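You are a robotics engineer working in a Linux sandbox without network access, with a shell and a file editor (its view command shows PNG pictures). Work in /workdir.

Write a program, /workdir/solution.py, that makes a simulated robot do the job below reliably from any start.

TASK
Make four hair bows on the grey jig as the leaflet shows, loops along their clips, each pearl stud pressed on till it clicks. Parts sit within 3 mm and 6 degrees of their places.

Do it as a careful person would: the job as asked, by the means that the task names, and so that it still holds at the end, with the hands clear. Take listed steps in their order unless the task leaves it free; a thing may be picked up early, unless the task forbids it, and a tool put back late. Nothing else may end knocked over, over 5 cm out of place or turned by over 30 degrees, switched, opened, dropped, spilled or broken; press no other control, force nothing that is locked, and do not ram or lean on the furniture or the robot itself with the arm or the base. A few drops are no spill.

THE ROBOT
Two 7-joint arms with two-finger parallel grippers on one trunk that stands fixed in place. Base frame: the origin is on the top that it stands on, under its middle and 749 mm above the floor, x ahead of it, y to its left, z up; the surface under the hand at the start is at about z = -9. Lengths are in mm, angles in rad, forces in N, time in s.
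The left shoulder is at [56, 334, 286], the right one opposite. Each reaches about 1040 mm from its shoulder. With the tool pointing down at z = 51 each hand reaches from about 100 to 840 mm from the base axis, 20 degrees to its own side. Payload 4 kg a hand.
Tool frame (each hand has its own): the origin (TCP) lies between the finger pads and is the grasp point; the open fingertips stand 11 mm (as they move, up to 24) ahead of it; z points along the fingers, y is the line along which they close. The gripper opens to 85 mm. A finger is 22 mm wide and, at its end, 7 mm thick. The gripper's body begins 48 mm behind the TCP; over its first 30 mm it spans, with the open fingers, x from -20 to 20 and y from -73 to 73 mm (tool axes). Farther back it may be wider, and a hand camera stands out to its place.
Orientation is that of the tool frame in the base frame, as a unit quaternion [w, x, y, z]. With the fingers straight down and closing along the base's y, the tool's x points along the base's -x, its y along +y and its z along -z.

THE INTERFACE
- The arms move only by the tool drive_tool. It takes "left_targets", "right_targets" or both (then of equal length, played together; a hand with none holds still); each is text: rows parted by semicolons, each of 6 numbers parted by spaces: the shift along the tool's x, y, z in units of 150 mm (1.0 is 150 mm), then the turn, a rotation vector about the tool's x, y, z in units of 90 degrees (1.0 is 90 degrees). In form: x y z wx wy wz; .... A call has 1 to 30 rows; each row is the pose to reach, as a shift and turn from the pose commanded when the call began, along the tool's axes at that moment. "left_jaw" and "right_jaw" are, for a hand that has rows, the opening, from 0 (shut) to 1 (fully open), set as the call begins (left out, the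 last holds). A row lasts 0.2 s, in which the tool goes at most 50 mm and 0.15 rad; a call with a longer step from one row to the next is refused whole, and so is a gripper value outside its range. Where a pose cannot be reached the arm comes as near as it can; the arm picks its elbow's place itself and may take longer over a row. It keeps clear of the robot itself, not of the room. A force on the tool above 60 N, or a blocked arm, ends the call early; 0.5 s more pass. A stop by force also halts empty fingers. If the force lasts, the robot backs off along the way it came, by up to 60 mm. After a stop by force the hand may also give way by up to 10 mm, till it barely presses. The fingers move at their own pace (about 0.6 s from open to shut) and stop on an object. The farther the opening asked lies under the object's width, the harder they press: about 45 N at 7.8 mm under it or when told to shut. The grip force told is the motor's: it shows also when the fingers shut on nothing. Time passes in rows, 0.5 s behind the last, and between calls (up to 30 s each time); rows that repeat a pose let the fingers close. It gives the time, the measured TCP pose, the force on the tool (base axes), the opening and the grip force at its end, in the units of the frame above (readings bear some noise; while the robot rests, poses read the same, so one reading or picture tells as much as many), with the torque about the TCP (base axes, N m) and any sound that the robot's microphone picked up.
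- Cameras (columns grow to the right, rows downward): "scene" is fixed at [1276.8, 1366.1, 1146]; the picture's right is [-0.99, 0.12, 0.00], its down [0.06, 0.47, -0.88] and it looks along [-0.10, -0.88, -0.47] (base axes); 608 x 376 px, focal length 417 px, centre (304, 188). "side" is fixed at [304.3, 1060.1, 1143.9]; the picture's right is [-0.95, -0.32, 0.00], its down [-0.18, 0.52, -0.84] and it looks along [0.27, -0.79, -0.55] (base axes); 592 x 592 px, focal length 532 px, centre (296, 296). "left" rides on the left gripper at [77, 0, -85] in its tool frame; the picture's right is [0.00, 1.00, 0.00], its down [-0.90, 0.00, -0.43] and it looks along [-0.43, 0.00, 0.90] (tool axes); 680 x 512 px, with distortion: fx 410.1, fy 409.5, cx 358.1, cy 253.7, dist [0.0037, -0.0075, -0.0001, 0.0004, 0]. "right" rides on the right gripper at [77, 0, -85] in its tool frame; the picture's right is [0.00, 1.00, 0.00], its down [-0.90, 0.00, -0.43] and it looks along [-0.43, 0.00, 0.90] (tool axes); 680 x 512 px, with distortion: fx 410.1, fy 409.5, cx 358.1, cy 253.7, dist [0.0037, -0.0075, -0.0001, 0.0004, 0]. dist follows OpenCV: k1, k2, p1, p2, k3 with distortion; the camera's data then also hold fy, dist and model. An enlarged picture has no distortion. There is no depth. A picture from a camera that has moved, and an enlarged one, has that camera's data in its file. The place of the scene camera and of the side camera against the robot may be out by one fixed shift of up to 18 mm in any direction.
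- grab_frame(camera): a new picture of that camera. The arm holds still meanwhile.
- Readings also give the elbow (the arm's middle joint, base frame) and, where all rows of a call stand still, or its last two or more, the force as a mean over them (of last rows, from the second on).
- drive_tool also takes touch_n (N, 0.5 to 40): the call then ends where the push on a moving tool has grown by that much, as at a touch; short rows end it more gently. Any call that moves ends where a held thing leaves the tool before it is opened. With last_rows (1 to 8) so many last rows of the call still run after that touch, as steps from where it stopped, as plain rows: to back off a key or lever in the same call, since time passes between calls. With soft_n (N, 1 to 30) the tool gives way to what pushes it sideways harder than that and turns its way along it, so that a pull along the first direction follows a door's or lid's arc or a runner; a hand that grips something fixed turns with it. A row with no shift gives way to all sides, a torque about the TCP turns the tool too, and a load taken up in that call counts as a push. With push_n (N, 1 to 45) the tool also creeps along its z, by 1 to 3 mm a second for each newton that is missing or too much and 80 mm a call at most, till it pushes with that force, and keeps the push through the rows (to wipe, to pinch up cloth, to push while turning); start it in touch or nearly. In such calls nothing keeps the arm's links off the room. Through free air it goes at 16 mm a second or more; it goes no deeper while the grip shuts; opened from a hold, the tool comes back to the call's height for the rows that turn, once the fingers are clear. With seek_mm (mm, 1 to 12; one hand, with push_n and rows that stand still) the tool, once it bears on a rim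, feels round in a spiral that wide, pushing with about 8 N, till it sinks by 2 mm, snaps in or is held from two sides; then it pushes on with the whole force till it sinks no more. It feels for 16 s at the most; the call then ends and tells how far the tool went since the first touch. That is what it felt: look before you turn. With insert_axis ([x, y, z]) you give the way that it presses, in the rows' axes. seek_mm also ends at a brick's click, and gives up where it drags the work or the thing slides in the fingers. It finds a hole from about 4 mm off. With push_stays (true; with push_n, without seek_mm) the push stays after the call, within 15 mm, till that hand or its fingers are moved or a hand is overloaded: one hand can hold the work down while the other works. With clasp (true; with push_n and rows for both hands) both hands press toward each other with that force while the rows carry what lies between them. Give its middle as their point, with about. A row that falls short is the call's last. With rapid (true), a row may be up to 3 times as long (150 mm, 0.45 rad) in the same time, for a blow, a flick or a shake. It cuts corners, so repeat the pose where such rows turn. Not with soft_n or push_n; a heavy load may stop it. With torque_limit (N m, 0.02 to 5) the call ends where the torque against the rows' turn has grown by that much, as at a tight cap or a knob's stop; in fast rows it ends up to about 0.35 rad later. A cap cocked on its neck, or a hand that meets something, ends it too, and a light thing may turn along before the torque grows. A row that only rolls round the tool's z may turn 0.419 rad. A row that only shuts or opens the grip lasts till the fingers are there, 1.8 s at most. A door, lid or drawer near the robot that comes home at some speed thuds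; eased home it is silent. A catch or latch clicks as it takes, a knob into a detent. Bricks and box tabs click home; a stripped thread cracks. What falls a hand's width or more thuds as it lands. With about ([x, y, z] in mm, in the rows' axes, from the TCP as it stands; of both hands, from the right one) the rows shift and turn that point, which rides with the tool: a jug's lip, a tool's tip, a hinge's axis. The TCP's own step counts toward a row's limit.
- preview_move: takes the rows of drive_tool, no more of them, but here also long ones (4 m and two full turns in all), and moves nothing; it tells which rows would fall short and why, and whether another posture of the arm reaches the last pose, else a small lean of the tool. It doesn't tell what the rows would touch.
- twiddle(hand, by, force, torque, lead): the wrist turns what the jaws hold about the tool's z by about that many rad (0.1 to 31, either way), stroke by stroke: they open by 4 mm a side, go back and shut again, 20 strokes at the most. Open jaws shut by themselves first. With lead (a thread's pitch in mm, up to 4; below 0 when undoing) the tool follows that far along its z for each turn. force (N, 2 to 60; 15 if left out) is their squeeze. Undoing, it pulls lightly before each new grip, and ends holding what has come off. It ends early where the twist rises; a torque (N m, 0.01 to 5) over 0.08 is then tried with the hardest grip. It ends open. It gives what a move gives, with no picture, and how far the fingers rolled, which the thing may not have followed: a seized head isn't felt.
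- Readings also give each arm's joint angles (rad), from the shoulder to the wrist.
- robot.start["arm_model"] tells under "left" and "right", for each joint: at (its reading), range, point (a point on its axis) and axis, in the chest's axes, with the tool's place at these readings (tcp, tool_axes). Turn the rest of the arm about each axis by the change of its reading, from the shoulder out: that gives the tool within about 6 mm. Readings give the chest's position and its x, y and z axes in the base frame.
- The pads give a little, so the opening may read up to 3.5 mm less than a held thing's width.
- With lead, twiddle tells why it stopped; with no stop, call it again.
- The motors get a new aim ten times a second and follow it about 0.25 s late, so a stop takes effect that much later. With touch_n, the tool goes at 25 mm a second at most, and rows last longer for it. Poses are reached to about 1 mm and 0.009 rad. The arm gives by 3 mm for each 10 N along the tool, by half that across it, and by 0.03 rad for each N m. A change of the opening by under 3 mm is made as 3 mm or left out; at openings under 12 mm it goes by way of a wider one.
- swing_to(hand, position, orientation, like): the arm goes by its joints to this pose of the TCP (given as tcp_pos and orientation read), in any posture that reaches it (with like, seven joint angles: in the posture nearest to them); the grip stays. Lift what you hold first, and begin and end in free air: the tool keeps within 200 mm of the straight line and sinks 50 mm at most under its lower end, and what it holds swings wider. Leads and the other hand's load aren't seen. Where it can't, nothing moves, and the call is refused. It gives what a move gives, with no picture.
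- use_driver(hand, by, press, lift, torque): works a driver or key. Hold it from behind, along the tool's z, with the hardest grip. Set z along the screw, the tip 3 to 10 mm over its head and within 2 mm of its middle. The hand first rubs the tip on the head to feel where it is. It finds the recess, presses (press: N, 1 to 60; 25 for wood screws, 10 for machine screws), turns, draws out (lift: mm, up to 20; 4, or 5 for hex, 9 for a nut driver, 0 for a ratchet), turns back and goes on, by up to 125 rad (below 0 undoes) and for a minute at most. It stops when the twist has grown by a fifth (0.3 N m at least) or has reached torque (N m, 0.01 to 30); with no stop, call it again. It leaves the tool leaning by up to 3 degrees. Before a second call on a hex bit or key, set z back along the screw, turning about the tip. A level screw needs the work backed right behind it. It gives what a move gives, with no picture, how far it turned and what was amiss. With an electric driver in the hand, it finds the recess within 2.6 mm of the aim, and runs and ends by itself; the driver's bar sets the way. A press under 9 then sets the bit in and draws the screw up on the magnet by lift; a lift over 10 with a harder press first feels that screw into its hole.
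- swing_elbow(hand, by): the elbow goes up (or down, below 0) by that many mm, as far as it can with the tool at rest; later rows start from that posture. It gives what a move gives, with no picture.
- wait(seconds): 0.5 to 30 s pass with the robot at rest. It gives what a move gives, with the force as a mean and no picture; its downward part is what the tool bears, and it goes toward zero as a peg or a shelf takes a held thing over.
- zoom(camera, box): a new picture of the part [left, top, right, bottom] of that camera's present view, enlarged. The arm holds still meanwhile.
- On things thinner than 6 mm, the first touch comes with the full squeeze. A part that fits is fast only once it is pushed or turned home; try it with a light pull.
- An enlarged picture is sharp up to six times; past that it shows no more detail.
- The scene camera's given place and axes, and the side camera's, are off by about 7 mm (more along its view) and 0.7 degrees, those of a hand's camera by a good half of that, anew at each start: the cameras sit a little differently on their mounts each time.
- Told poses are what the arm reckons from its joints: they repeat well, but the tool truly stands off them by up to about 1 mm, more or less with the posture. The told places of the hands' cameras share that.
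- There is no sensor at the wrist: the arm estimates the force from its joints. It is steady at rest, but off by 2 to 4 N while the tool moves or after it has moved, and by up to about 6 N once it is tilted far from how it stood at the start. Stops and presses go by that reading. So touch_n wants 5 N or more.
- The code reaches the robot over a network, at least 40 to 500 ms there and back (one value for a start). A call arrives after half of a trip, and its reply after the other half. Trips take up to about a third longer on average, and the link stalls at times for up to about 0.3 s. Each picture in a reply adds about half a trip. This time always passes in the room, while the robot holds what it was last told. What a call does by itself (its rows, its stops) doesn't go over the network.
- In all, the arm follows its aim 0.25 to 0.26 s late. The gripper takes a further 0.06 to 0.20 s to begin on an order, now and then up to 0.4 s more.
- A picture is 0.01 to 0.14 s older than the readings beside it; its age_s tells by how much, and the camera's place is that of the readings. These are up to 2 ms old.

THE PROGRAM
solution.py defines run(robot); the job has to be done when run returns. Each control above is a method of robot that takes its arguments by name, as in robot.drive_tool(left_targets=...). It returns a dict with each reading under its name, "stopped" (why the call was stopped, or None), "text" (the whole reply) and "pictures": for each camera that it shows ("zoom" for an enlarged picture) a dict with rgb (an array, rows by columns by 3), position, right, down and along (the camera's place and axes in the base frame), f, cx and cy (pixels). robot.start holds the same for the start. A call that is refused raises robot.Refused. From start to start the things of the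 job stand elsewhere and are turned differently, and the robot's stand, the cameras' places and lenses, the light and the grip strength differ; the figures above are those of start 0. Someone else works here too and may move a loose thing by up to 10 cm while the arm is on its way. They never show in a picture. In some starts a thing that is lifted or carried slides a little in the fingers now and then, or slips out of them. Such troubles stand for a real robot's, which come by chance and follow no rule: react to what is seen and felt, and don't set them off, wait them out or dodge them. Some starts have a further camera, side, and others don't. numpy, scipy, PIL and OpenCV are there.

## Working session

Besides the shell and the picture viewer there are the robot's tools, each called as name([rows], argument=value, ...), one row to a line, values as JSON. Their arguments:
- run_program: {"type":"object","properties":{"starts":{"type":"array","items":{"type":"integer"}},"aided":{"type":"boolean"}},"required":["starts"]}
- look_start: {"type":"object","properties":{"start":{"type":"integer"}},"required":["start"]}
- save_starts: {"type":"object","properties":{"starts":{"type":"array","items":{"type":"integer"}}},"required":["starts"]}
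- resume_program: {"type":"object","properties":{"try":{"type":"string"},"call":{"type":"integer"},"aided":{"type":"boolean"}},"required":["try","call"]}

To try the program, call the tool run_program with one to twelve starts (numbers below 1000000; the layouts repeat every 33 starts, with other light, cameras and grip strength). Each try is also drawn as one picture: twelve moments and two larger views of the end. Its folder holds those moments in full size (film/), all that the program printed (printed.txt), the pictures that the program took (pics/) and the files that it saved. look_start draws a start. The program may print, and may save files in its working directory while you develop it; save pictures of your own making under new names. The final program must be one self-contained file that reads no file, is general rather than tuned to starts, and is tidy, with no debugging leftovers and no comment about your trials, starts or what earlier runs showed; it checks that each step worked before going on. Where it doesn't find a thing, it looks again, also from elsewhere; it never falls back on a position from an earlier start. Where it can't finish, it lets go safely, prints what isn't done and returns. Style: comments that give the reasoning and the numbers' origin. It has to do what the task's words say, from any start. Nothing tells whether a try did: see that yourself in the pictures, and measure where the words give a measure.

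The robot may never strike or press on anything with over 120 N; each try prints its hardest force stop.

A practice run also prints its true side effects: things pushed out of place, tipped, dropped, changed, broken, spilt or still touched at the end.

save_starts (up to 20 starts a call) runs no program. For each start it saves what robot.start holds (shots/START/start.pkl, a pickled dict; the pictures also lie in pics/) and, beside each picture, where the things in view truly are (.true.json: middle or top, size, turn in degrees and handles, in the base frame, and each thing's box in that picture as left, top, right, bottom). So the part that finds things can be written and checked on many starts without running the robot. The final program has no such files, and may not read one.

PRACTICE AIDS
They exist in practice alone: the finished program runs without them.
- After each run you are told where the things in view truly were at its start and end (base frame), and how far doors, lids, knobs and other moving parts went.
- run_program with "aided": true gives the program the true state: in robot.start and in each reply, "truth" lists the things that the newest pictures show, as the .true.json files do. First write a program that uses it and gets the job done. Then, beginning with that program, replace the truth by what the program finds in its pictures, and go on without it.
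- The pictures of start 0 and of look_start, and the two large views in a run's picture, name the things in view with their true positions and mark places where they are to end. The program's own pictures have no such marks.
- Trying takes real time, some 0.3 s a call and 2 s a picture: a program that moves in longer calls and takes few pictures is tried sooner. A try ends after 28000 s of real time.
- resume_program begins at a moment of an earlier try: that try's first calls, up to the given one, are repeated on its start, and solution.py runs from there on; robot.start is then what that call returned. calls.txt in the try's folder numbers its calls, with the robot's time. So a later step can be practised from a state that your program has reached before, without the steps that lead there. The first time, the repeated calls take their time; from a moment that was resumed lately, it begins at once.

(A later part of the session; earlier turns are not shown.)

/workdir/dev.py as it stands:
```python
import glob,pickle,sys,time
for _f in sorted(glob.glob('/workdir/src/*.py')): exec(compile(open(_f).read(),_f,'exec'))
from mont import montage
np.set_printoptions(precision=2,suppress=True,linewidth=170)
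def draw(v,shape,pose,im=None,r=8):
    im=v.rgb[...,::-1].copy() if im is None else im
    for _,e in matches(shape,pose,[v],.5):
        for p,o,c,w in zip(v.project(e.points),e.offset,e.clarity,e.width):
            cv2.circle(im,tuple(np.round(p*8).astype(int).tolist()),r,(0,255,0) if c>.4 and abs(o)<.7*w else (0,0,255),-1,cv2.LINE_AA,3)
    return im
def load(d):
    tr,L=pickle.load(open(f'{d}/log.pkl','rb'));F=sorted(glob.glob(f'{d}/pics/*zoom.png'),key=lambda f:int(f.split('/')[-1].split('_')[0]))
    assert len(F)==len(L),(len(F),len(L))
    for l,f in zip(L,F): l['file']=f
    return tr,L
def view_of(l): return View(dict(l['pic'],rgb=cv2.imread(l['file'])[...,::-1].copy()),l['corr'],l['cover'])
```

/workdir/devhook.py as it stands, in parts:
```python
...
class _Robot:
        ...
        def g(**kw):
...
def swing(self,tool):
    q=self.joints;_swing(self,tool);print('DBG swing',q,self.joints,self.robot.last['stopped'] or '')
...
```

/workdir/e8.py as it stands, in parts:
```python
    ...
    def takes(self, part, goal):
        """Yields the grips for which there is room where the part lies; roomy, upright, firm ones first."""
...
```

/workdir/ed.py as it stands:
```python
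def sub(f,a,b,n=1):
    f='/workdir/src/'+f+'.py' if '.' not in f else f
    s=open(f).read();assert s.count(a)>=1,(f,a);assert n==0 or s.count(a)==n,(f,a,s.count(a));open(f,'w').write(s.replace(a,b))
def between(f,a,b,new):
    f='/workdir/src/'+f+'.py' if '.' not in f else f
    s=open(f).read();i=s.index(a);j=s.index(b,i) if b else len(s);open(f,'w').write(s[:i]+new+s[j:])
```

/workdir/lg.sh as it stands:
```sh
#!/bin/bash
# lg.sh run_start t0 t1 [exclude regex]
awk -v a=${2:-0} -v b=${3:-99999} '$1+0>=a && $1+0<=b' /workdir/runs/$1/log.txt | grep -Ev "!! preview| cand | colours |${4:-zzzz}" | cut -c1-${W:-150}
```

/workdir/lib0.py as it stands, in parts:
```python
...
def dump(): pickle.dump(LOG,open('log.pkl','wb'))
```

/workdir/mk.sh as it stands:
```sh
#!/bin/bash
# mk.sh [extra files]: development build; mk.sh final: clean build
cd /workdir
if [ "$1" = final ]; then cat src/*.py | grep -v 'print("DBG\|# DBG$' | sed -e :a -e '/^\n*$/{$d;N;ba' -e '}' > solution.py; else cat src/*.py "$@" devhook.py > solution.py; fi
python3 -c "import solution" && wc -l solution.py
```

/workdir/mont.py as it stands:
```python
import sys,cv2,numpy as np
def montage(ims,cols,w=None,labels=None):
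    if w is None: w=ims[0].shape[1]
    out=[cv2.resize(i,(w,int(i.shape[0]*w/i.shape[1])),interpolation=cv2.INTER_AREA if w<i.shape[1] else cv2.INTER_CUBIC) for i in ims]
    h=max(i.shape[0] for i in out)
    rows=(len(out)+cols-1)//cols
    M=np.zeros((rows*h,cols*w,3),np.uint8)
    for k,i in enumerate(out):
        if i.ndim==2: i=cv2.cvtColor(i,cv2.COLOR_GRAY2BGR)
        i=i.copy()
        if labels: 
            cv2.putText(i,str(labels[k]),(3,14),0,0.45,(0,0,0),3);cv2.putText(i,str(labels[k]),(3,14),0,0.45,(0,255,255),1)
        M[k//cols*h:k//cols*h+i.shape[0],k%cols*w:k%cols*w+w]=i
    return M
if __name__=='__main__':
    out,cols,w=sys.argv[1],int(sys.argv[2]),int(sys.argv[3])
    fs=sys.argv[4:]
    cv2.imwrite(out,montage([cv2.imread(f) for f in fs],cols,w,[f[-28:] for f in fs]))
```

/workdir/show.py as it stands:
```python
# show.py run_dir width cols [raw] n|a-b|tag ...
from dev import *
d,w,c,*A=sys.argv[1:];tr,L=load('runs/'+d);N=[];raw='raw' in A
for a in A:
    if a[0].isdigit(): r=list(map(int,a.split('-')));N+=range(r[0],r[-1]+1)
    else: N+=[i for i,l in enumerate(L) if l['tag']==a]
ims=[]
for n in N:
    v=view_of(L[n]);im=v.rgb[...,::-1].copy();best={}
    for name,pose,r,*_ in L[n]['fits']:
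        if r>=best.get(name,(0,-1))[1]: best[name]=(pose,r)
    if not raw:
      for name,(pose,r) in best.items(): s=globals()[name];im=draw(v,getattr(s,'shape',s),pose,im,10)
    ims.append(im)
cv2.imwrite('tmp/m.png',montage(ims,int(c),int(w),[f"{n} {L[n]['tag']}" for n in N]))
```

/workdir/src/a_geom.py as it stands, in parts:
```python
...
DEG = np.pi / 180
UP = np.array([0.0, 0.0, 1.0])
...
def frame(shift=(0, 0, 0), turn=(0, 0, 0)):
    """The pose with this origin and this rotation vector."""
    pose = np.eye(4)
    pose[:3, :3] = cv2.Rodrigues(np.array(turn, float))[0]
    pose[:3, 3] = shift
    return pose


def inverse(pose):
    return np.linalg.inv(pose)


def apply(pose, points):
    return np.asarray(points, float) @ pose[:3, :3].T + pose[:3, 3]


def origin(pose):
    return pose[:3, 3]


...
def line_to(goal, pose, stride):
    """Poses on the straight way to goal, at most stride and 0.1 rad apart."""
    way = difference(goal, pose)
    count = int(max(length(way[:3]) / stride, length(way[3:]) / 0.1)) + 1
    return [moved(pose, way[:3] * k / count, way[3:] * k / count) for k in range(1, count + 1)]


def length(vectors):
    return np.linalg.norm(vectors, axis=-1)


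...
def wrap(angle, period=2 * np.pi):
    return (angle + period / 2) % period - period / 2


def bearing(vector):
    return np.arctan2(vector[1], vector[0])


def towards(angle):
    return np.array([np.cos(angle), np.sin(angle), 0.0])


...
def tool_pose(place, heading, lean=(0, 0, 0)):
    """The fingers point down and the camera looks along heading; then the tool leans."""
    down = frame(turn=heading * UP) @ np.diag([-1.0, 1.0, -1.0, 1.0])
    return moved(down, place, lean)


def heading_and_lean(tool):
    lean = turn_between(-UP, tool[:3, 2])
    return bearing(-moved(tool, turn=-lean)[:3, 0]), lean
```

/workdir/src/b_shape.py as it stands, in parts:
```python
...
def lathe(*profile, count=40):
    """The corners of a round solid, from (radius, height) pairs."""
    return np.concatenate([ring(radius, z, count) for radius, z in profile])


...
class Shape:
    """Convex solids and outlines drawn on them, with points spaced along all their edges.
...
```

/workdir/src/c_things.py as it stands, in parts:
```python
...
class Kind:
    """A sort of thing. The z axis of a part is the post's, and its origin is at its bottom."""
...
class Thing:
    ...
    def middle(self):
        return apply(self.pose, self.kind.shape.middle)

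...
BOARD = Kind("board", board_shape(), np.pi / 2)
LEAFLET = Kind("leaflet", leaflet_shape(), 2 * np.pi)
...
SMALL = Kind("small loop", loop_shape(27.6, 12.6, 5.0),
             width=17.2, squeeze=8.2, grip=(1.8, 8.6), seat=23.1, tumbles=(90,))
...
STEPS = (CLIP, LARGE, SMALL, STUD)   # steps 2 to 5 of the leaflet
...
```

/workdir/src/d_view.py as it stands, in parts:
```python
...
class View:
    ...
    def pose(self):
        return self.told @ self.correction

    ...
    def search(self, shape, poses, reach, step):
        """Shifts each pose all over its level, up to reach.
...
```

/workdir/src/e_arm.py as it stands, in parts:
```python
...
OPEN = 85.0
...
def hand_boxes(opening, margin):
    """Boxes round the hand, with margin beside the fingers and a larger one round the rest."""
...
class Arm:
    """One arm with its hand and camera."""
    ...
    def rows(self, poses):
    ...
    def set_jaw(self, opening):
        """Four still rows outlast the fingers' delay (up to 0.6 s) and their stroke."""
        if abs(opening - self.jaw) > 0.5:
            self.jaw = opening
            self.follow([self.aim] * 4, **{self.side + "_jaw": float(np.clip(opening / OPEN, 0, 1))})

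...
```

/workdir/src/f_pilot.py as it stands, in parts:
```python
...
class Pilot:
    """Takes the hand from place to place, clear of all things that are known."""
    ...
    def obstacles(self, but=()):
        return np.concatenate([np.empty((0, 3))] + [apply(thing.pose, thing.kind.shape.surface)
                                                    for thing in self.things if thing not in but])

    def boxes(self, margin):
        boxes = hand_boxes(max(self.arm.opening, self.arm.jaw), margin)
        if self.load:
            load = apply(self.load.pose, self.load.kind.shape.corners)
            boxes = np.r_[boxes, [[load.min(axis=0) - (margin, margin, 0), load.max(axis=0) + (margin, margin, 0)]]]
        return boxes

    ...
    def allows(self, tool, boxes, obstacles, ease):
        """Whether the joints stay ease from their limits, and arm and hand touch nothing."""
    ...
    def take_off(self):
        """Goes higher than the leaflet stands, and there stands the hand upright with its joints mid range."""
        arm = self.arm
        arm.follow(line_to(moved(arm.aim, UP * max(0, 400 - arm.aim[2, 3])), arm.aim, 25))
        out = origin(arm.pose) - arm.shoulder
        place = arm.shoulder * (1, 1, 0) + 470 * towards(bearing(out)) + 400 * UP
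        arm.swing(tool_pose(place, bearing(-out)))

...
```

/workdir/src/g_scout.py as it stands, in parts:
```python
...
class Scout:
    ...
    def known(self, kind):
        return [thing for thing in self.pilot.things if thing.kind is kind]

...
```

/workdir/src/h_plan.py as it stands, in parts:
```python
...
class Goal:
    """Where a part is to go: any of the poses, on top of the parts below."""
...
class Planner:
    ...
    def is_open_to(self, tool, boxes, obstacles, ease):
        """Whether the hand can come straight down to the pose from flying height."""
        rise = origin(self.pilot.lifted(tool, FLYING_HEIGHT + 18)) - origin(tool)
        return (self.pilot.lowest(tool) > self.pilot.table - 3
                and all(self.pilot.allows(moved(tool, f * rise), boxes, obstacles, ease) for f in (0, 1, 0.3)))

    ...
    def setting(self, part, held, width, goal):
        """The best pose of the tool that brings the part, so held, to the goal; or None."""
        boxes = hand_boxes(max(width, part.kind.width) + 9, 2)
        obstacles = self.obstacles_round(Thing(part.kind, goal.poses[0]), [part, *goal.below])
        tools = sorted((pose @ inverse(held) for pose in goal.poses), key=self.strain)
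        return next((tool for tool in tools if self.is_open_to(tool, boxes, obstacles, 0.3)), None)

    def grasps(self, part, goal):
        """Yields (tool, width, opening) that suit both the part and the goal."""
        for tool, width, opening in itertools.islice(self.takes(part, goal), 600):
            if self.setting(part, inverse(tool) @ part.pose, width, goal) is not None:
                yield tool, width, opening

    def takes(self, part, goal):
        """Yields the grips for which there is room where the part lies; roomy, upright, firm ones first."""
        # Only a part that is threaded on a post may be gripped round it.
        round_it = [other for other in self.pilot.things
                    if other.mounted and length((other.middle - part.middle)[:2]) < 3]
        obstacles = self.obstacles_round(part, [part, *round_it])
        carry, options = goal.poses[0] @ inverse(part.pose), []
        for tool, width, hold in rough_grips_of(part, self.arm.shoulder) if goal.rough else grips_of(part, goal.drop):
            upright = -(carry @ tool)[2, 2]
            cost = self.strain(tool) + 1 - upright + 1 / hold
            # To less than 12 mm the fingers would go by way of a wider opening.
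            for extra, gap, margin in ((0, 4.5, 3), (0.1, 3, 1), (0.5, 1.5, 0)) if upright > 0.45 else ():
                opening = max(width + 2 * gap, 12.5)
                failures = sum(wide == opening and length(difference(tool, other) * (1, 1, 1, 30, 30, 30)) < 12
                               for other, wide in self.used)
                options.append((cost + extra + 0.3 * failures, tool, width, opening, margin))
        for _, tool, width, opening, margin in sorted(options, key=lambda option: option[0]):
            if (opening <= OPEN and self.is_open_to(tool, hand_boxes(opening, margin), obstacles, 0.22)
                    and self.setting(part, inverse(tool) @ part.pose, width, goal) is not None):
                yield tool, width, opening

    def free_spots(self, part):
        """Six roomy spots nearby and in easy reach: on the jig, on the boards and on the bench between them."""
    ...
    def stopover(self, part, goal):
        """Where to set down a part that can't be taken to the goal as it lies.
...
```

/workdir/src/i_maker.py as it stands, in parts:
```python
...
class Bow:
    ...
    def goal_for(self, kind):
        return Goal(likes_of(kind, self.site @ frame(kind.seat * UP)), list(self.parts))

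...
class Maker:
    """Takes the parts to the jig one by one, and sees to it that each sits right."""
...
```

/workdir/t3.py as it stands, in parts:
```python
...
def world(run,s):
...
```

View /workdir/tmp/m.png

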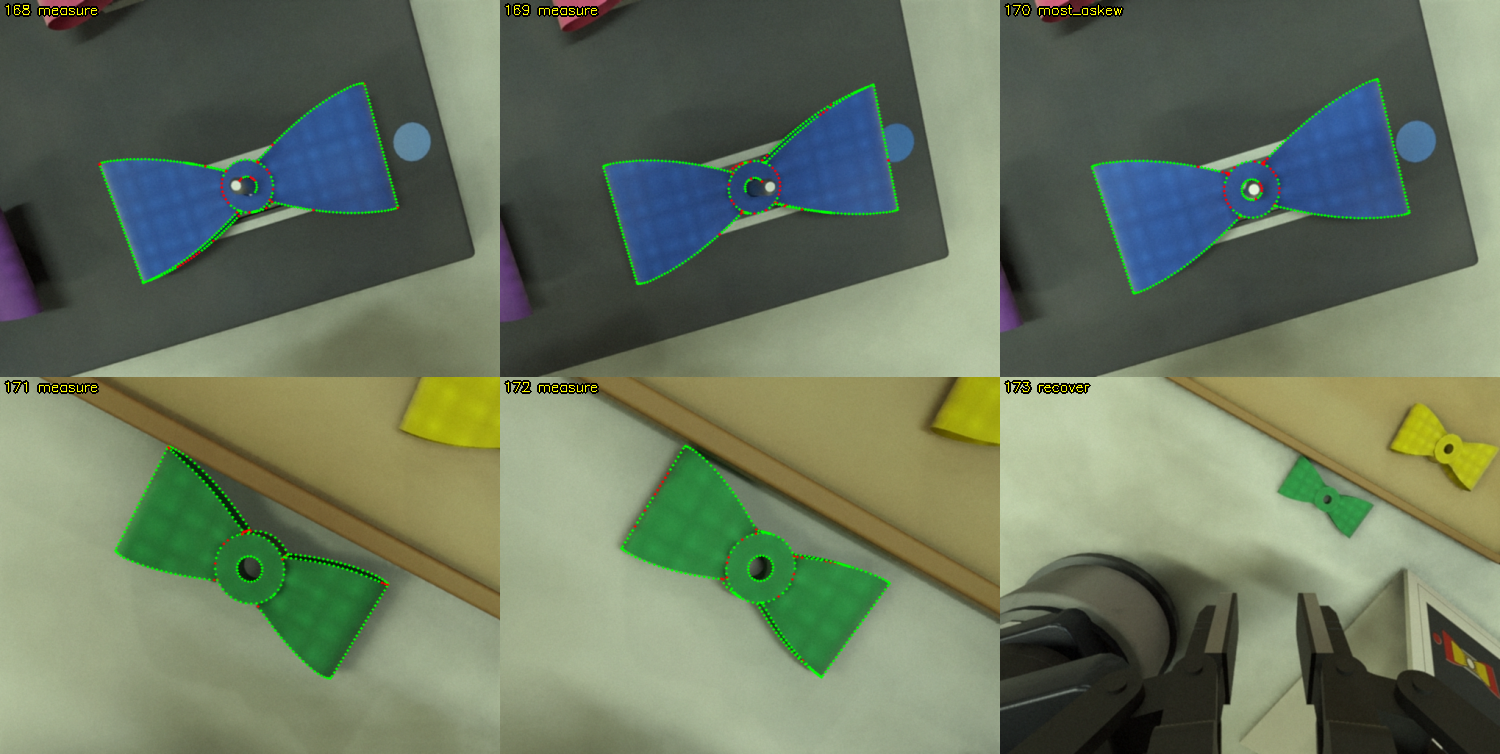

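View /workdir/runs/020_start40/film.png

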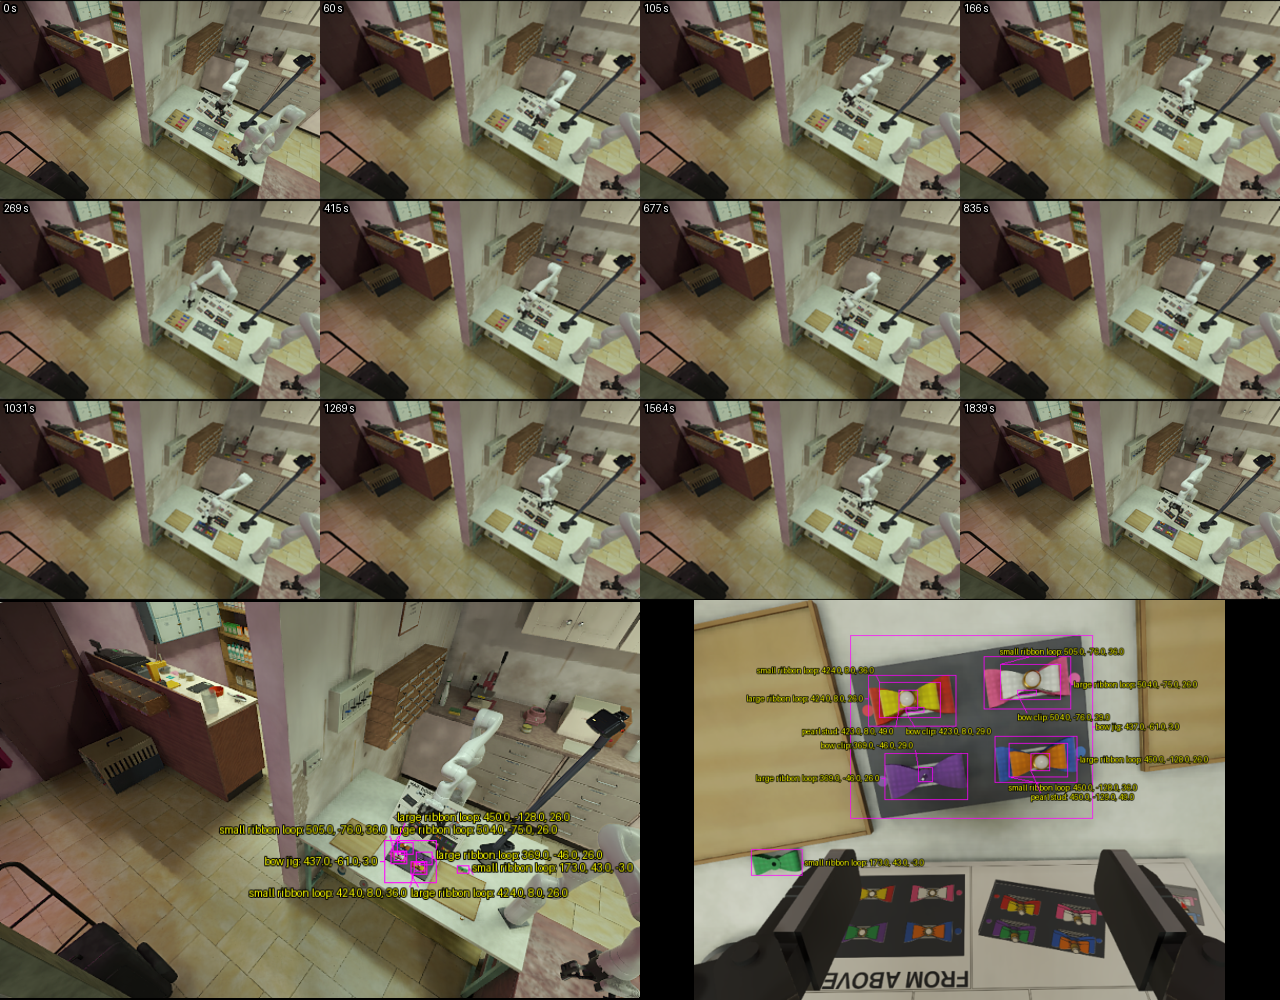

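```bash
cd /workdir && cat > t13.py <<'E'
from t3 import *
import sys
def at(run,s,n):
    m=world(run,s);tr,L=load(f'runs/{run}_start{s}');sc=m.scout
    F=sorted([f for l in L[2:] for f in l['fits'] if f[0]=='PRINT'],key=lambda f:-f[2])
    if F: m.pilot.things.append(Thing(LEAFLET,F[0][1]))
    return m
def plan(m,p,b=0):
    t0=time.time();goal=m.bows[b].goal_for(p.kind);g=next(m.planner.grasps(p,goal),None);s=''
    if not g:
        try: goal=m.planner.stopover(p,goal)
        except Trouble as e: print(p.kind.name,p.middle.round(),e,round(time.time()-t0,1));return
        s=('stop',origin(goal.poses[0]).round(),goal.drop,goal.rough);g=next(m.planner.grasps(p,goal),None)
    h,l=heading_and_lean(g[0]);print(p.kind.name,p.middle.round(),round(length((p.middle-m.arm.shoulder)[:2])),round(wrap(h-bearing(p.pose[:,0]))/DEG),round(length(l)/DEG),np.round(g[1:],1),origin(inverse(g[0])@p.pose).round(1),*s,round(time.time()-t0,1))
if __name__=='__main__':
    m=at('020',40,172);print([t.kind.name for t in m.pilot.things if t.kind not in STEPS])
    p=min(m.scout.known(SMALL),key=lambda p:p.middle[0]);plan(m,p)
    print(m.planner.free_spots(p),[any(m.planner.takes(p,Goal([p.pose],rough=r))) for r in (0,1)])
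    B=m.scout.known(BOARD)[0];print(apply(inverse(B.pose),p.middle),bearing((inverse(B.pose)@p.pose)[:,0])/DEG)
E
python3 t13.py; grep -n "takes" e7.py e8.py | head
```

```text
['jig', 'board', 'board', 'leaflet']
small loop [173.  43.  -3.] 390 90 0 [55.1 61.1] [ 0.   0.  21.8] stop [186. 116.  -0.] 0.0 True 2.7
[array([185.76, 116.07,  -0.06]), array([157.01, 143.88,  -0.04]), array([184.83, 172.63,  -0.04]), array([212.64, 201.37,  -0.04]), array([636.82, -60.66,  -8.09]), array([241.39, 173.56,  -0.06])] [False, True]
[-178.18  561.86    4.71] 87.85526007816897
e8.py:82:        for tool, width, opening in itertools.islice(self.takes(part, goal), 600):
e8.py:86:    def takes(self, part, goal):
e8.py:90:        for spot in spots if any(self.takes(part, anywhere)) else ():
e8.py:95:sub('h_plan','''        for rough, spot, turn in itertools.product((False, True), spots,''','''        ways = [rough for rough in (False, True) if any(self.takes(part, Goal([part.pose], rough=rough)))]
```

```bash
cd /workdir && ./lg.sh 020_start17 1195 1216; echo; ./lg.sh 020_start17 1375 1400
```

```text
1200.2 #242 refused swing_to it found no way there; nothing moved
1203.0 #242 refused swing_to it found no way there; nothing moved
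1205.8 #242 refused swing_to it found no way there; nothing moved
1209.6 #242 refused swing_to it found no way there; nothing moved
1212.6 #242 !! drive_tool right hand out of reach, approached as far as the arm can: row 1 (row 1: the arm would meet the robot's body; short by 18.0 
1212.6 #242 The stud for bow 3: the arm fell short

1387.4 #258 grasp [156.88 267.09  30.93] -150 [-0. -0.] 25.0 [ 0.   -0.   30.57]
1392.5 #259 above [-0.06 -0.26  0.01] 0.95
1394.1 #259 !! drive_tool right hand out of reach, approached as far as the arm can: row 3 (row 3: the arm would meet the robot's body; short by 4.0 m
1394.1 #259 The stud for bow 4: the hand touched something on its way down
1395.4 #260 !! drive_tool right hand out of reach, approached as far as the arm can: row 2 (row 2: the arm would meet the robot's body; short by 17.0 
1395.4 #260 Freeing the hand: the arm fell short
```

```bash
cd /workdir && W=230 ./lg.sh 020_start17 1170 1250 | head -50; echo; W=230 ./lg.sh 020_start17 1330 1480 | grep -v "load\|post\|site\|down\|yaw"| head -50; grep -c "refused" runs/020*/log.txt; grep -c "swing \[" runs/020*/log.txt
```

```text
1174.7 #240 swing [ 1.06  0.7  -0.44  1.68  0.47  0.61 -0.32] [ 1.32  0.65 -0.02  1.7  -0.01  0.56  0.07] 
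1177.4 #242 measure stud 2 [156.96 267.11   0.23] [7.87 0.26 0.96] T[-0.1  1.1  0.4] yaw 0.0 tilt 0
1177.4 #242 flat 0.95 T[-0.1  1.1  0.5] yaw 0.0 tilt 0
1200.2 #242 refused swing_to it found no way there; nothing moved
1203.0 #242 refused swing_to it found no way there; nothing moved
1205.8 #242 refused swing_to it found no way there; nothing moved
1209.6 #242 refused swing_to it found no way there; nothing moved
1212.6 #242 !! drive_tool right hand out of reach, approached as far as the arm can: row 1 (row 1: the arm would meet the robot's body; short by 18.0 mm and 0.0 rad)
1212.6 #242 The stud for bow 3: the arm fell short
1220.1 #243 swing [ 1.67  0.48  0.78  1.7  -0.76  1.    0.45] [ 1.12  0.41 -0.03  1.67 -0.33  0.83  0.09] 
1222.8 #244 ==== stud 2

1338.9 #257 swing [ 1.1   0.81 -0.36  1.37  0.27  0.91  0.33] [ 1.28  0.78 -0.03  1.39 -0.05  0.89  0.56] 
1387.4 #258 grasp [156.88 267.09  30.93] -150 [-0. -0.] 25.0 [ 0.   -0.   30.57]
1392.5 #259 above [-0.06 -0.26  0.01] 0.95
1394.1 #259 !! drive_tool right hand out of reach, approached as far as the arm can: row 3 (row 3: the arm would meet the robot's body; short by 4.0 mm and 0.0 rad)
1395.4 #260 !! drive_tool right hand out of reach, approached as far as the arm can: row 2 (row 2: the arm would meet the robot's body; short by 17.0 mm and 0.0 rad)
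1395.4 #260 Freeing the hand: the arm fell short
1403.8 #261 swing [ 1.66  0.53  0.72  1.66 -0.72  0.98  0.3 ] [ 1.19  0.47  0.01  1.63 -0.29  0.84 -0.05] 
1413.0 #263 ==== stud 3
runs/020_start0/log.txt:0
runs/020_start15/log.txt:0
runs/020_start17/log.txt:6
runs/020_start19/log.txt:0
runs/020_start40/log.txt:0
runs/020_start47/log.txt:0
runs/020_start0/log.txt:12
runs/020_start15/log.txt:8
runs/020_start17/log.txt:24
runs/020_start19/log.txt:16
runs/020_start40/log.txt:19
runs/020_start47/log.txt:10
```

```bash
cd /workdir && python3 - <<'E'
import json,glob,numpy as np
R=[]
for d in sorted(glob.glob('shots/*'),key=lambda s:int(s.split('/')[1])):
    seen={}
    for f in glob.glob(d+'/pics/*true.json'):
        j=json.load(open(f));j=j if isinstance(j,list) else next(v for v in j.values() if isinstance(v,list) and v and isinstance(v[0],dict))
        for t in j:
            c=t.get('centre') or t.get('middle')
            if 'jig' in t['name'] or 'leaf' in t['name']: continue
            seen[tuple(c)]=t['name']
    for c,n in seen.items(): R.append((d[6:],n,c,np.hypot(c[0]-56,c[1]-334),np.hypot(c[0],c[1])))
for k in (3,4):
    print([(r[0],r[1][:5],r[2][:2],round(r[k])) for r in sorted(R,key=lambda r:r[k])[:10]])
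E
python3 show.py 020_start17 500 3 raw 242 243 259 260 261 262; W=200 ./lg.sh 020_start17 1400 1470 | grep -v "load\|post\|site\|down\|yaw"| head -20; grep "preview" runs/020_start17/log.txt | cut -c1-230| awk 'NR%60==1' | head
```

```text
[('19', 'pearl', (138.0, 235.0), 129), ('52', 'pearl', (138.0, 235.0), 129), ('6', 'pearl', (108.0, 178.0), 164), ('11', 'pearl', (204.0, 261.0), 165), ('44', 'pearl', (204.0, 261.0), 165), ('19', 'pearl', (146.0, 191.0), 169), ('52', 'pearl', (146.0, 191.0), 169), ('14', 'pearl', (209.0, 221.0), 190), ('1', 'pearl', (239.0, 268.0), 195), ('34', 'pearl', (239.0, 268.0), 195)]
[('12', 'pearl', (148.0, 67.0), 162), ('40', 'small', (173.0, 43.0), 178), ('13', 'pearl', (174.0, 88.0), 195), ('46', 'pearl', (174.0, 88.0), 195), ('3', 'pearl', (175.0, 112.0), 208), ('6', 'pearl', (108.0, 178.0), 208), ('2', 'pearl', (171.0, 135.0), 218), ('14', 'small', (153.0, 158.0), 220), ('47', 'small', (153.0, 158.0), 220), ('17', 'small', (205.0, 86.0), 222)]
1403.8 #261 swing [ 1.66  0.53  0.72  1.66 -0.72  0.98  0.3 ] [ 1.19  0.47  0.01  1.63 -0.29  0.84 -0.05] 
1413.0 #263 ==== stud 3
1177.4 #242 !! preview_move right hand would fall short: row 1, 2, 3 (row 1: the arm would meet the other arm; short by 9.0 mm and 0.035 rad; no clear posture reaches the last pose from here; it does with the tool turned by [0.07,
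1262.6 #246 !! preview_move right hand would fall short: row 1, 2, 3 (row 1: the arm would meet the other arm; short by 22.0 mm and 0.087 rad; no clear posture reaches the last pose from here; it does with the tool turned by [0.07
1343.3 #258 !! preview_move right hand would fall short: row 2, 3, 4 (row 2: the arm would meet the other arm; short by 6.0 mm and 0.035 rad; no clear posture reaches the last pose from here; it does with the tool turned by [0.0, 
1343.3 #258 !! preview_move right hand would fall short: row 14 (row 14: the arm would meet the other arm; short by 24.0 mm and 0.035 rad; no clear posture reaches the last pose from here; it does with the tool turned by [0.0, 0.2
1428.4 #265 !! preview_move right hand would fall short: row 2, 3, 4, 5, 6, 7, 8, 9, 10, 11, 12, 13, 14, 15, 16, 17, 18, 19, 20, 21, 22, 23, 24 (row 2: the arm would meet the other arm; short by 16.0 mm and 0.017 rad; no clear pos
1428.4 #265 !! preview_move right hand would fall short: row 1, 2, 3, 4, 5, 6, 7, 8, 9, 10, 11, 12, 13, 14 (row 1: the arm would meet the other arm; short by 24.0 mm and 0.035 rad; no clear posture reaches the last pose from here;
1428.4 #265 !! preview_move right hand would fall short: row 3, 4, 5, 6, 7, 8, 9, 10 (row 3: the arm would meet the other arm; short by 8.0 mm and 0.122 rad; no clear posture reaches the last pose from here; it does with the tool 
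```

View /workdir/tmp/m.png

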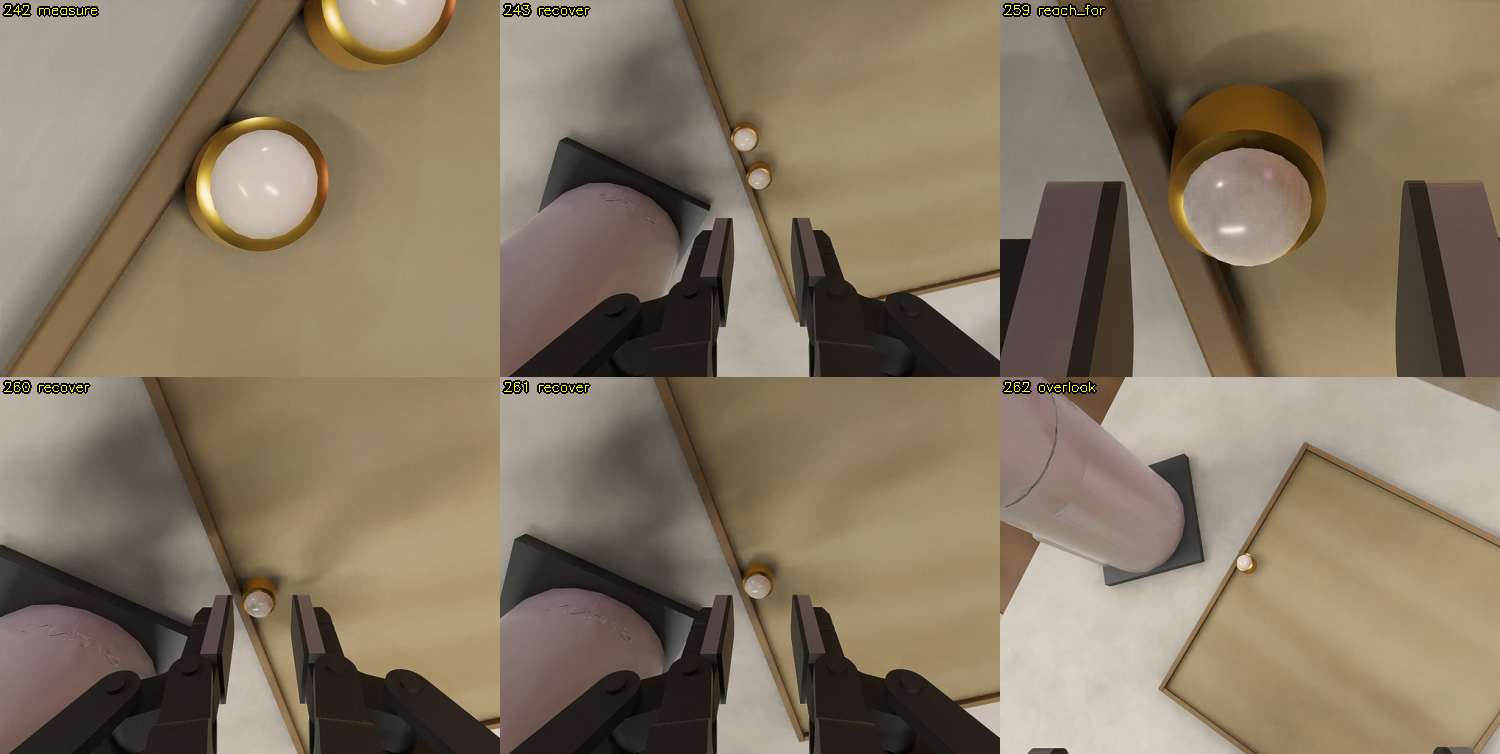

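View /workdir/start0/pics/000_side.png

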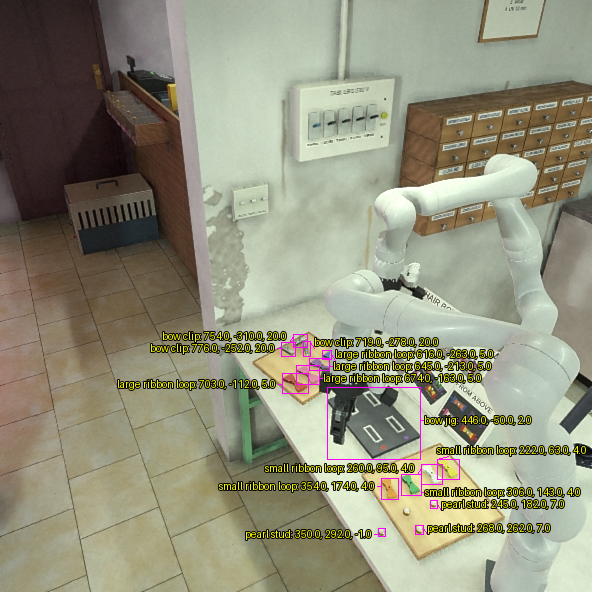

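```bash
cd /workdir && cat > x2.py <<'E'

def run(robot):
    maker, idle = Maker(Arm(robot, "right")), Arm(robot, "left")
    idle.swing(tool_pose(idle.shoulder + 400 * towards(60 * DEG) + 80 * UP, -120 * DEG))
    P,arm=maker.pilot,maker.arm
    P.take_off();rng=np.random.default_rng(0);R=[]
    print(idle.joints,arm.links)
    for name,centre,lo,hi,b0,b1,home,n in (('L',idle.shoulder,70,230,-110,-10,(280,170,330),700),('O',np.zeros(3),60,220,-30,90,(280,60,330),200)):
        home=np.array(home,float)
        arm.swing(tool_pose(home,bearing(arm.shoulder-home)))
        for i in range(n):
            if i==n//2: arm.set_jaw(25 if arm.jaw>50 else 85)
            while 1:
                p=centre*(1,1,0)+rng.uniform(lo,hi)*towards(rng.uniform(b0,b1)*DEG)+UP*rng.choice([30,30,100,rng.uniform(100,330)])
                t=tool_pose(p,bearing(arm.shoulder-p)+rng.uniform(-2.6,2.6),rng.choice([0,rng.uniform(0,35)])*DEG*towards(rng.uniform(0,6.3)))
                if P.allows(t,P.boxes(0),P.obstacles(),.2): break
            R.append((name,t,arm.jaw,robot.preview_move(**arm.rows(line_to(t,arm.aim,60)[::-3][::-1]))['text']))
    pickle.dump((R,idle.pose),open('prev.pkl','wb'))
E
./mk.sh x2.py
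```

```text
1942 solution.py
```

run_program(starts=[0], aided=true)

```text
start 0: the program ran to its end; ended at 136 s after 907 calls; force stops 0; side effects: none; picture: runs/021_start0/film.png
truly, at the start (base frame, mm): bow jig middle [446.0, -50.0, 2.0], turned 137.0 degrees; bow clip middle [553.0, -390.0, 12.0], turned -128.0 degrees; large ribbon loop middle [674.0, -163.0, 5.0], turned 147.0 degrees; small ribbon loop middle [260.0, 95.0, 4.0], turned 134.0 degrees; bow clip middle [719.0, -278.0, 20.0], turned 123.0 degrees; large ribbon loop middle [703.0, -112.0, 5.0], turned 149.0 degrees; small ribbon loop middle [222.0, 63.0, 4.0], turned 135.0 degrees; bow clip middle [776.0, -252.0, 20.0], turned -24.0 degrees; large ribbon loop middle [616.0, -263.0, 5.0], turned 151.0 degrees; small ribbon loop middle [354.0, 174.0, 4.0], turned -60.0 degrees; bow clip middle [754.0, -310.0, 20.0], turned -122.0 degrees; large ribbon loop middle [645.0, -213.0, 5.0], turned 153.0 degrees; small ribbon loop middle [306.0, 143.0, 4.0], turned 129.0 degrees; pearl stud middle [245.0, 182.0, 7.0], turned 168.0 degrees; pearl stud middle [350.0, 292.0, -1.0], turned -150.0 degrees; pearl stud middle [268.0, 262.0, 7.0], turned 157.0 degrees
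truly, at the end (base frame, mm): bow jig middle [446.0, -50.0, 2.0], turned 137.0 degrees; bow clip middle [553.0, -390.0, 12.0], turned -128.0 degrees; large ribbon loop middle [674.0, -163.0, 5.0], turned 147.0 degrees; small ribbon loop middle [260.0, 95.0, 4.0], turned 134.0 degrees; bow clip middle [719.0, -278.0, 20.0], turned 123.0 degrees; large ribbon loop middle [703.0, -112.0, 5.0], turned 149.0 degrees; small ribbon loop middle [222.0, 63.0, 4.0], turned 135.0 degrees; bow clip middle [776.0, -252.0, 20.0], turned -24.0 degrees; large ribbon loop middle [616.0, -263.0, 5.0], turned 151.0 degrees; small ribbon loop middle [354.0, 174.0, 4.0], turned -60.0 degrees; bow clip middle [754.0, -310.0, 20.0], turned -122.0 degrees; large ribbon loop middle [645.0, -213.0, 5.0], turned 153.0 degrees; small ribbon loop middle [306.0, 143.0, 4.0], turned 129.0 degrees; pearl stud middle [245.0, 182.0, 7.0], turned 168.0 degrees; pearl stud middle [350.0, 292.0, -1.0], turned -150.0 degrees; pearl stud middle [268.0, 262.0, 7.0], turned 157.0 degrees
[-1.07  0.21 -0.02  1.44  0.    1.5  -0.  ] [420.82 314.38 309.5 ]
```

```bash
cd /workdir && cat > t14.py <<'E'
from dev import *
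import collections
R,idle=pickle.load(open('runs/021_start0/prev.pkl','rb'))
C=collections.Counter()
def why(t):
    m=re.search(r'\(row \d+: ([^;]*);',t);return m.group(1) if m else 'ok'
for n,t,j,x in R: C[n,why(x),'no clear posture' in x]+=1
print(C)
print([x for n,t,j,x in R if why(x)!='ok'][0][:600])
import matplotlib;matplotlib.use('Agg');import matplotlib.pyplot as plt
f,a=plt.subplots(2,3,figsize=(16,10));a=a.ravel()
for n,t,j,x in R:
    c=np.array([56,334,0]) if n=='L' else np.zeros(3)
    h,l=heading_and_lean(t);d=(c-origin(t));col={'ok':'g',"the arm would meet the other arm":'r',"the arm would meet the robot's body":'b'}.get(why(x),'k')
    ang=wrap(bearing(d)-bearing(t[:,0]))/DEG
    if n=='O': 
        if length(l)<.01:a[5].plot(t[0,3],t[1,3],col+'.')
        continue
    if length(l)<.01: a[0 if t[2,3]<50 else 1 if t[2,3]<101 else 2].plot(ang,length(d[:2]),col+('o' if j>50 else 'x'))
    else:
        w=[length((origin(t)-k*t[:3,2]-c)[:2]) for k in (100,310)]
        a[3 if abs(ang)>70 else 4].plot(*w,col+'.')
plt.tight_layout();plt.savefig('tmp/m.png',dpi=80)
E
python3 t14.py
```

```text
Counter({('L', 'ok', False): 437, ('L', 'the arm would meet the other arm', True): 183, ('O', 'ok', False): 168, ('L', "the arm would meet the robot's body", True): 71, ('O', "the arm would meet the robot's body", True): 30, ('L', 'the arm would meet the other arm', False): 8, ('O', 'the arm would meet the other arm', True): 2, ('L', "the arm would meet the robot's body", False): 1})
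right hand would fall short: row 2 (row 2: the arm would meet the robot's body; short by 20.0 mm and 0.035 rad; no clear posture reaches the last pose from here; it does with the tool turned by [0.175, 0.175, -0.087] rad about the base axes)Traceback (most recent call last):
  File "/workdir/t14.py", line 10, in <module>
    import matplotlib;matplotlib.use('Agg');import matplotlib.pyplot as plt
    ^^^^^^^^^^^^^^^^^
ModuleNotFoundError: No module named 'matplotlib'
```

```bash
cd /workdir && cat > t14.py <<'E'
from dev import *
import collections,types
R,idle=pickle.load(open('runs/021_start0/prev.pkl','rb'))
def why(t):
    m=re.search(r'\(row \d+: ([^;]*);',t);return m.group(1) if m else 'ok'
im=np.full((900,1500,3),255,np.uint8)
def plot(k,x,y,xr,yr,col,big=0):
    ox,oy=500*(k%3),450*(k//3)
    cv2.circle(im,(int(ox+20+(x-xr[0])/(xr[1]-xr[0])*460),int(oy+430-(y-yr[0])/(yr[1]-yr[0])*410)),3+big,col,1 if big else -1)
for k in range(6):
    for y in range(0,251,50):
        for x in np.linspace(0,1,40): plot(k,x,y,(0,1),(0,250),(200,200,200),-2)
for n,t,j,x in R:
    c=np.array([56,334,0]) if n=='L' else np.zeros(3)
    h,l=heading_and_lean(t);d=(c-origin(t));col={'ok':(0,170,0),"the arm would meet the other arm":(0,0,255),"the arm would meet the robot's body":(255,0,0)}.get(why(x))
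    ang=wrap(bearing(d)-bearing(t[:,0]))/DEG
    if n=='O': 
        if length(l)<.01:plot(5,t[0,3],t[1,3]+50,(0,250),(0,250),col,int(t[2,3]>50))
        continue
    if length(l)<.01: plot(0 if t[2,3]<50 else 1 if t[2,3]<101 else 2,ang,length(d[:2]),(-180,180),(0,250),col,int(j>50))
    else:
        w=[length((origin(t)-k*t[:3,2]-c)[:2]) for k in (100,310)]
        plot(3 if abs(ang)>70 else 4,w[0],min(w[1],250),(0,250),(0,250),col)
cv2.imwrite('tmp/m.png',im)
E
python3 t14.py
```

```text
(no output)
```

View /workdir/tmp/m.png

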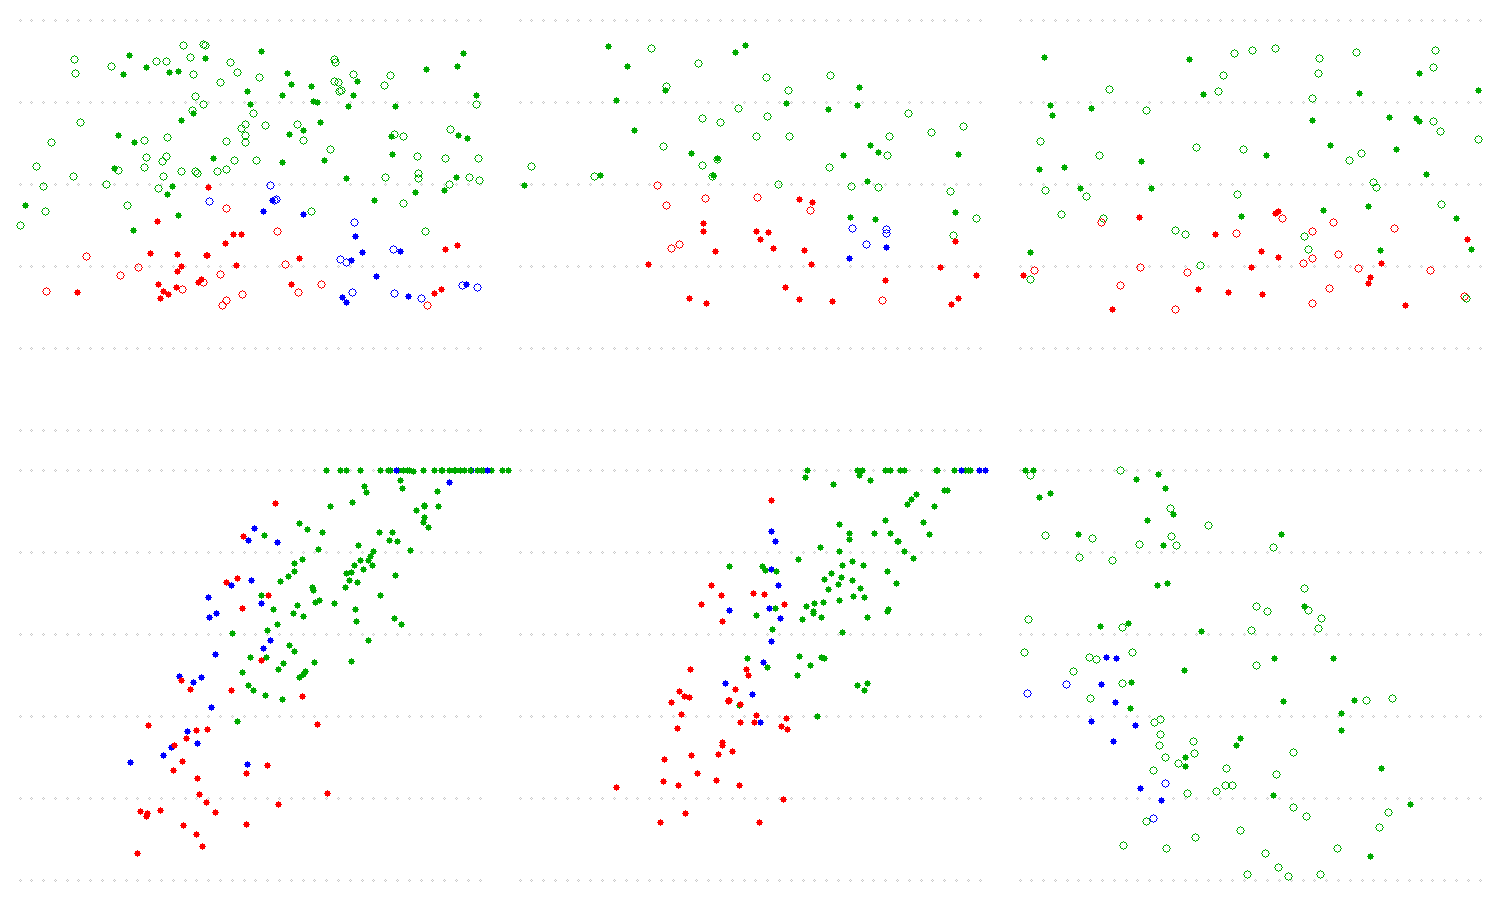

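```bash
cd /workdir && cat > t14.py <<'E'
from dev import *
import collections,types
R,idle=pickle.load(open('runs/021_start0/prev.pkl','rb'))
arm=Arm(types.SimpleNamespace(start=pickle.load(open(f'shots/0/start.pkl','rb'))),'right');P=Pilot(arm)
for r in (48,52,56,60):
  for H in (380,480):
    P.things=[Thing(Kind('c',Shape([lathe((r,0),(r,H),count=16)],spacing=5.)),frame((56,334,0)))];o=P.obstacles()
    for mg in (0,3):
        C=collections.Counter((P.allows(t,hand_boxes(j,mg),o,0),'fall short' not in x) for n,t,j,x in R if n=='L')
        print(r,H,mg,len(o),'false ok',C[True,False],'false no',C[False,True],'of',C[False,False]+C[True,False])
E
python3 t14.py
python3 - <<'E'
from ed import *
sub('h_plan','''            if (opening <= OPEN and self.is_open_to(tool, hand_boxes(opening, margin), obstacles, 0.22)
                    and self.setting(part, inverse(tool) @ part.pose, width, goal) is not None):
''','''            if opening <= OPEN and self.is_open_to(tool, hand_boxes(opening, margin), obstacles, 0.22):
''')
E
python3 show.py 020_start40 500 3 spot_board
```

```text
48 380 0 2948 false ok 33 false no 9 of 263
48 380 3 2948 false ok 17 false no 27 of 263
48 480 0 3664 false ok 33 false no 15 of 263
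48 480 3 3664 false ok 17 false no 33 of 263
52 380 0 2843 false ok 24 false no 19 of 263
52 380 3 2843 false ok 11 false no 38 of 263
52 480 0 3923 false ok 23 false no 25 of 263
52 480 3 3923 false ok 12 false no 42 of 263
56 380 0 3458 false ok 16 false no 30 of 263
56 380 3 3458 false ok 8 false no 53 of 263
56 480 0 4290 false ok 16 false no 37 of 263
56 480 3 4290 false ok 8 false no 57 of 263
60 380 0 3451 false ok 10 false no 41 of 263
60 380 3 3451 false ok 8 false no 69 of 263
60 480 0 4297 false ok 11 false no 48 of 263
60 480 3 4297 false ok 8 false no 73 of 263Traceback (most recent call last):
  File "/workdir/show.py", line 15, in <module>
    cv2.imwrite('tmp/m.png',montage(ims,int(c),int(w),[f"{n} {L[n]['tag']}" for n in N]))
                            ~~~~~~~^^^^^^^^^^^^^^^^^^^^^^^^^^^^^^^^^^^^^^^^^^^^^^^^^^^^^
  File "/workdir/mont.py", line 5, in montage
    h=max(i.shape[0] for i in out)
ValueError: max() iterable argument is empty
```

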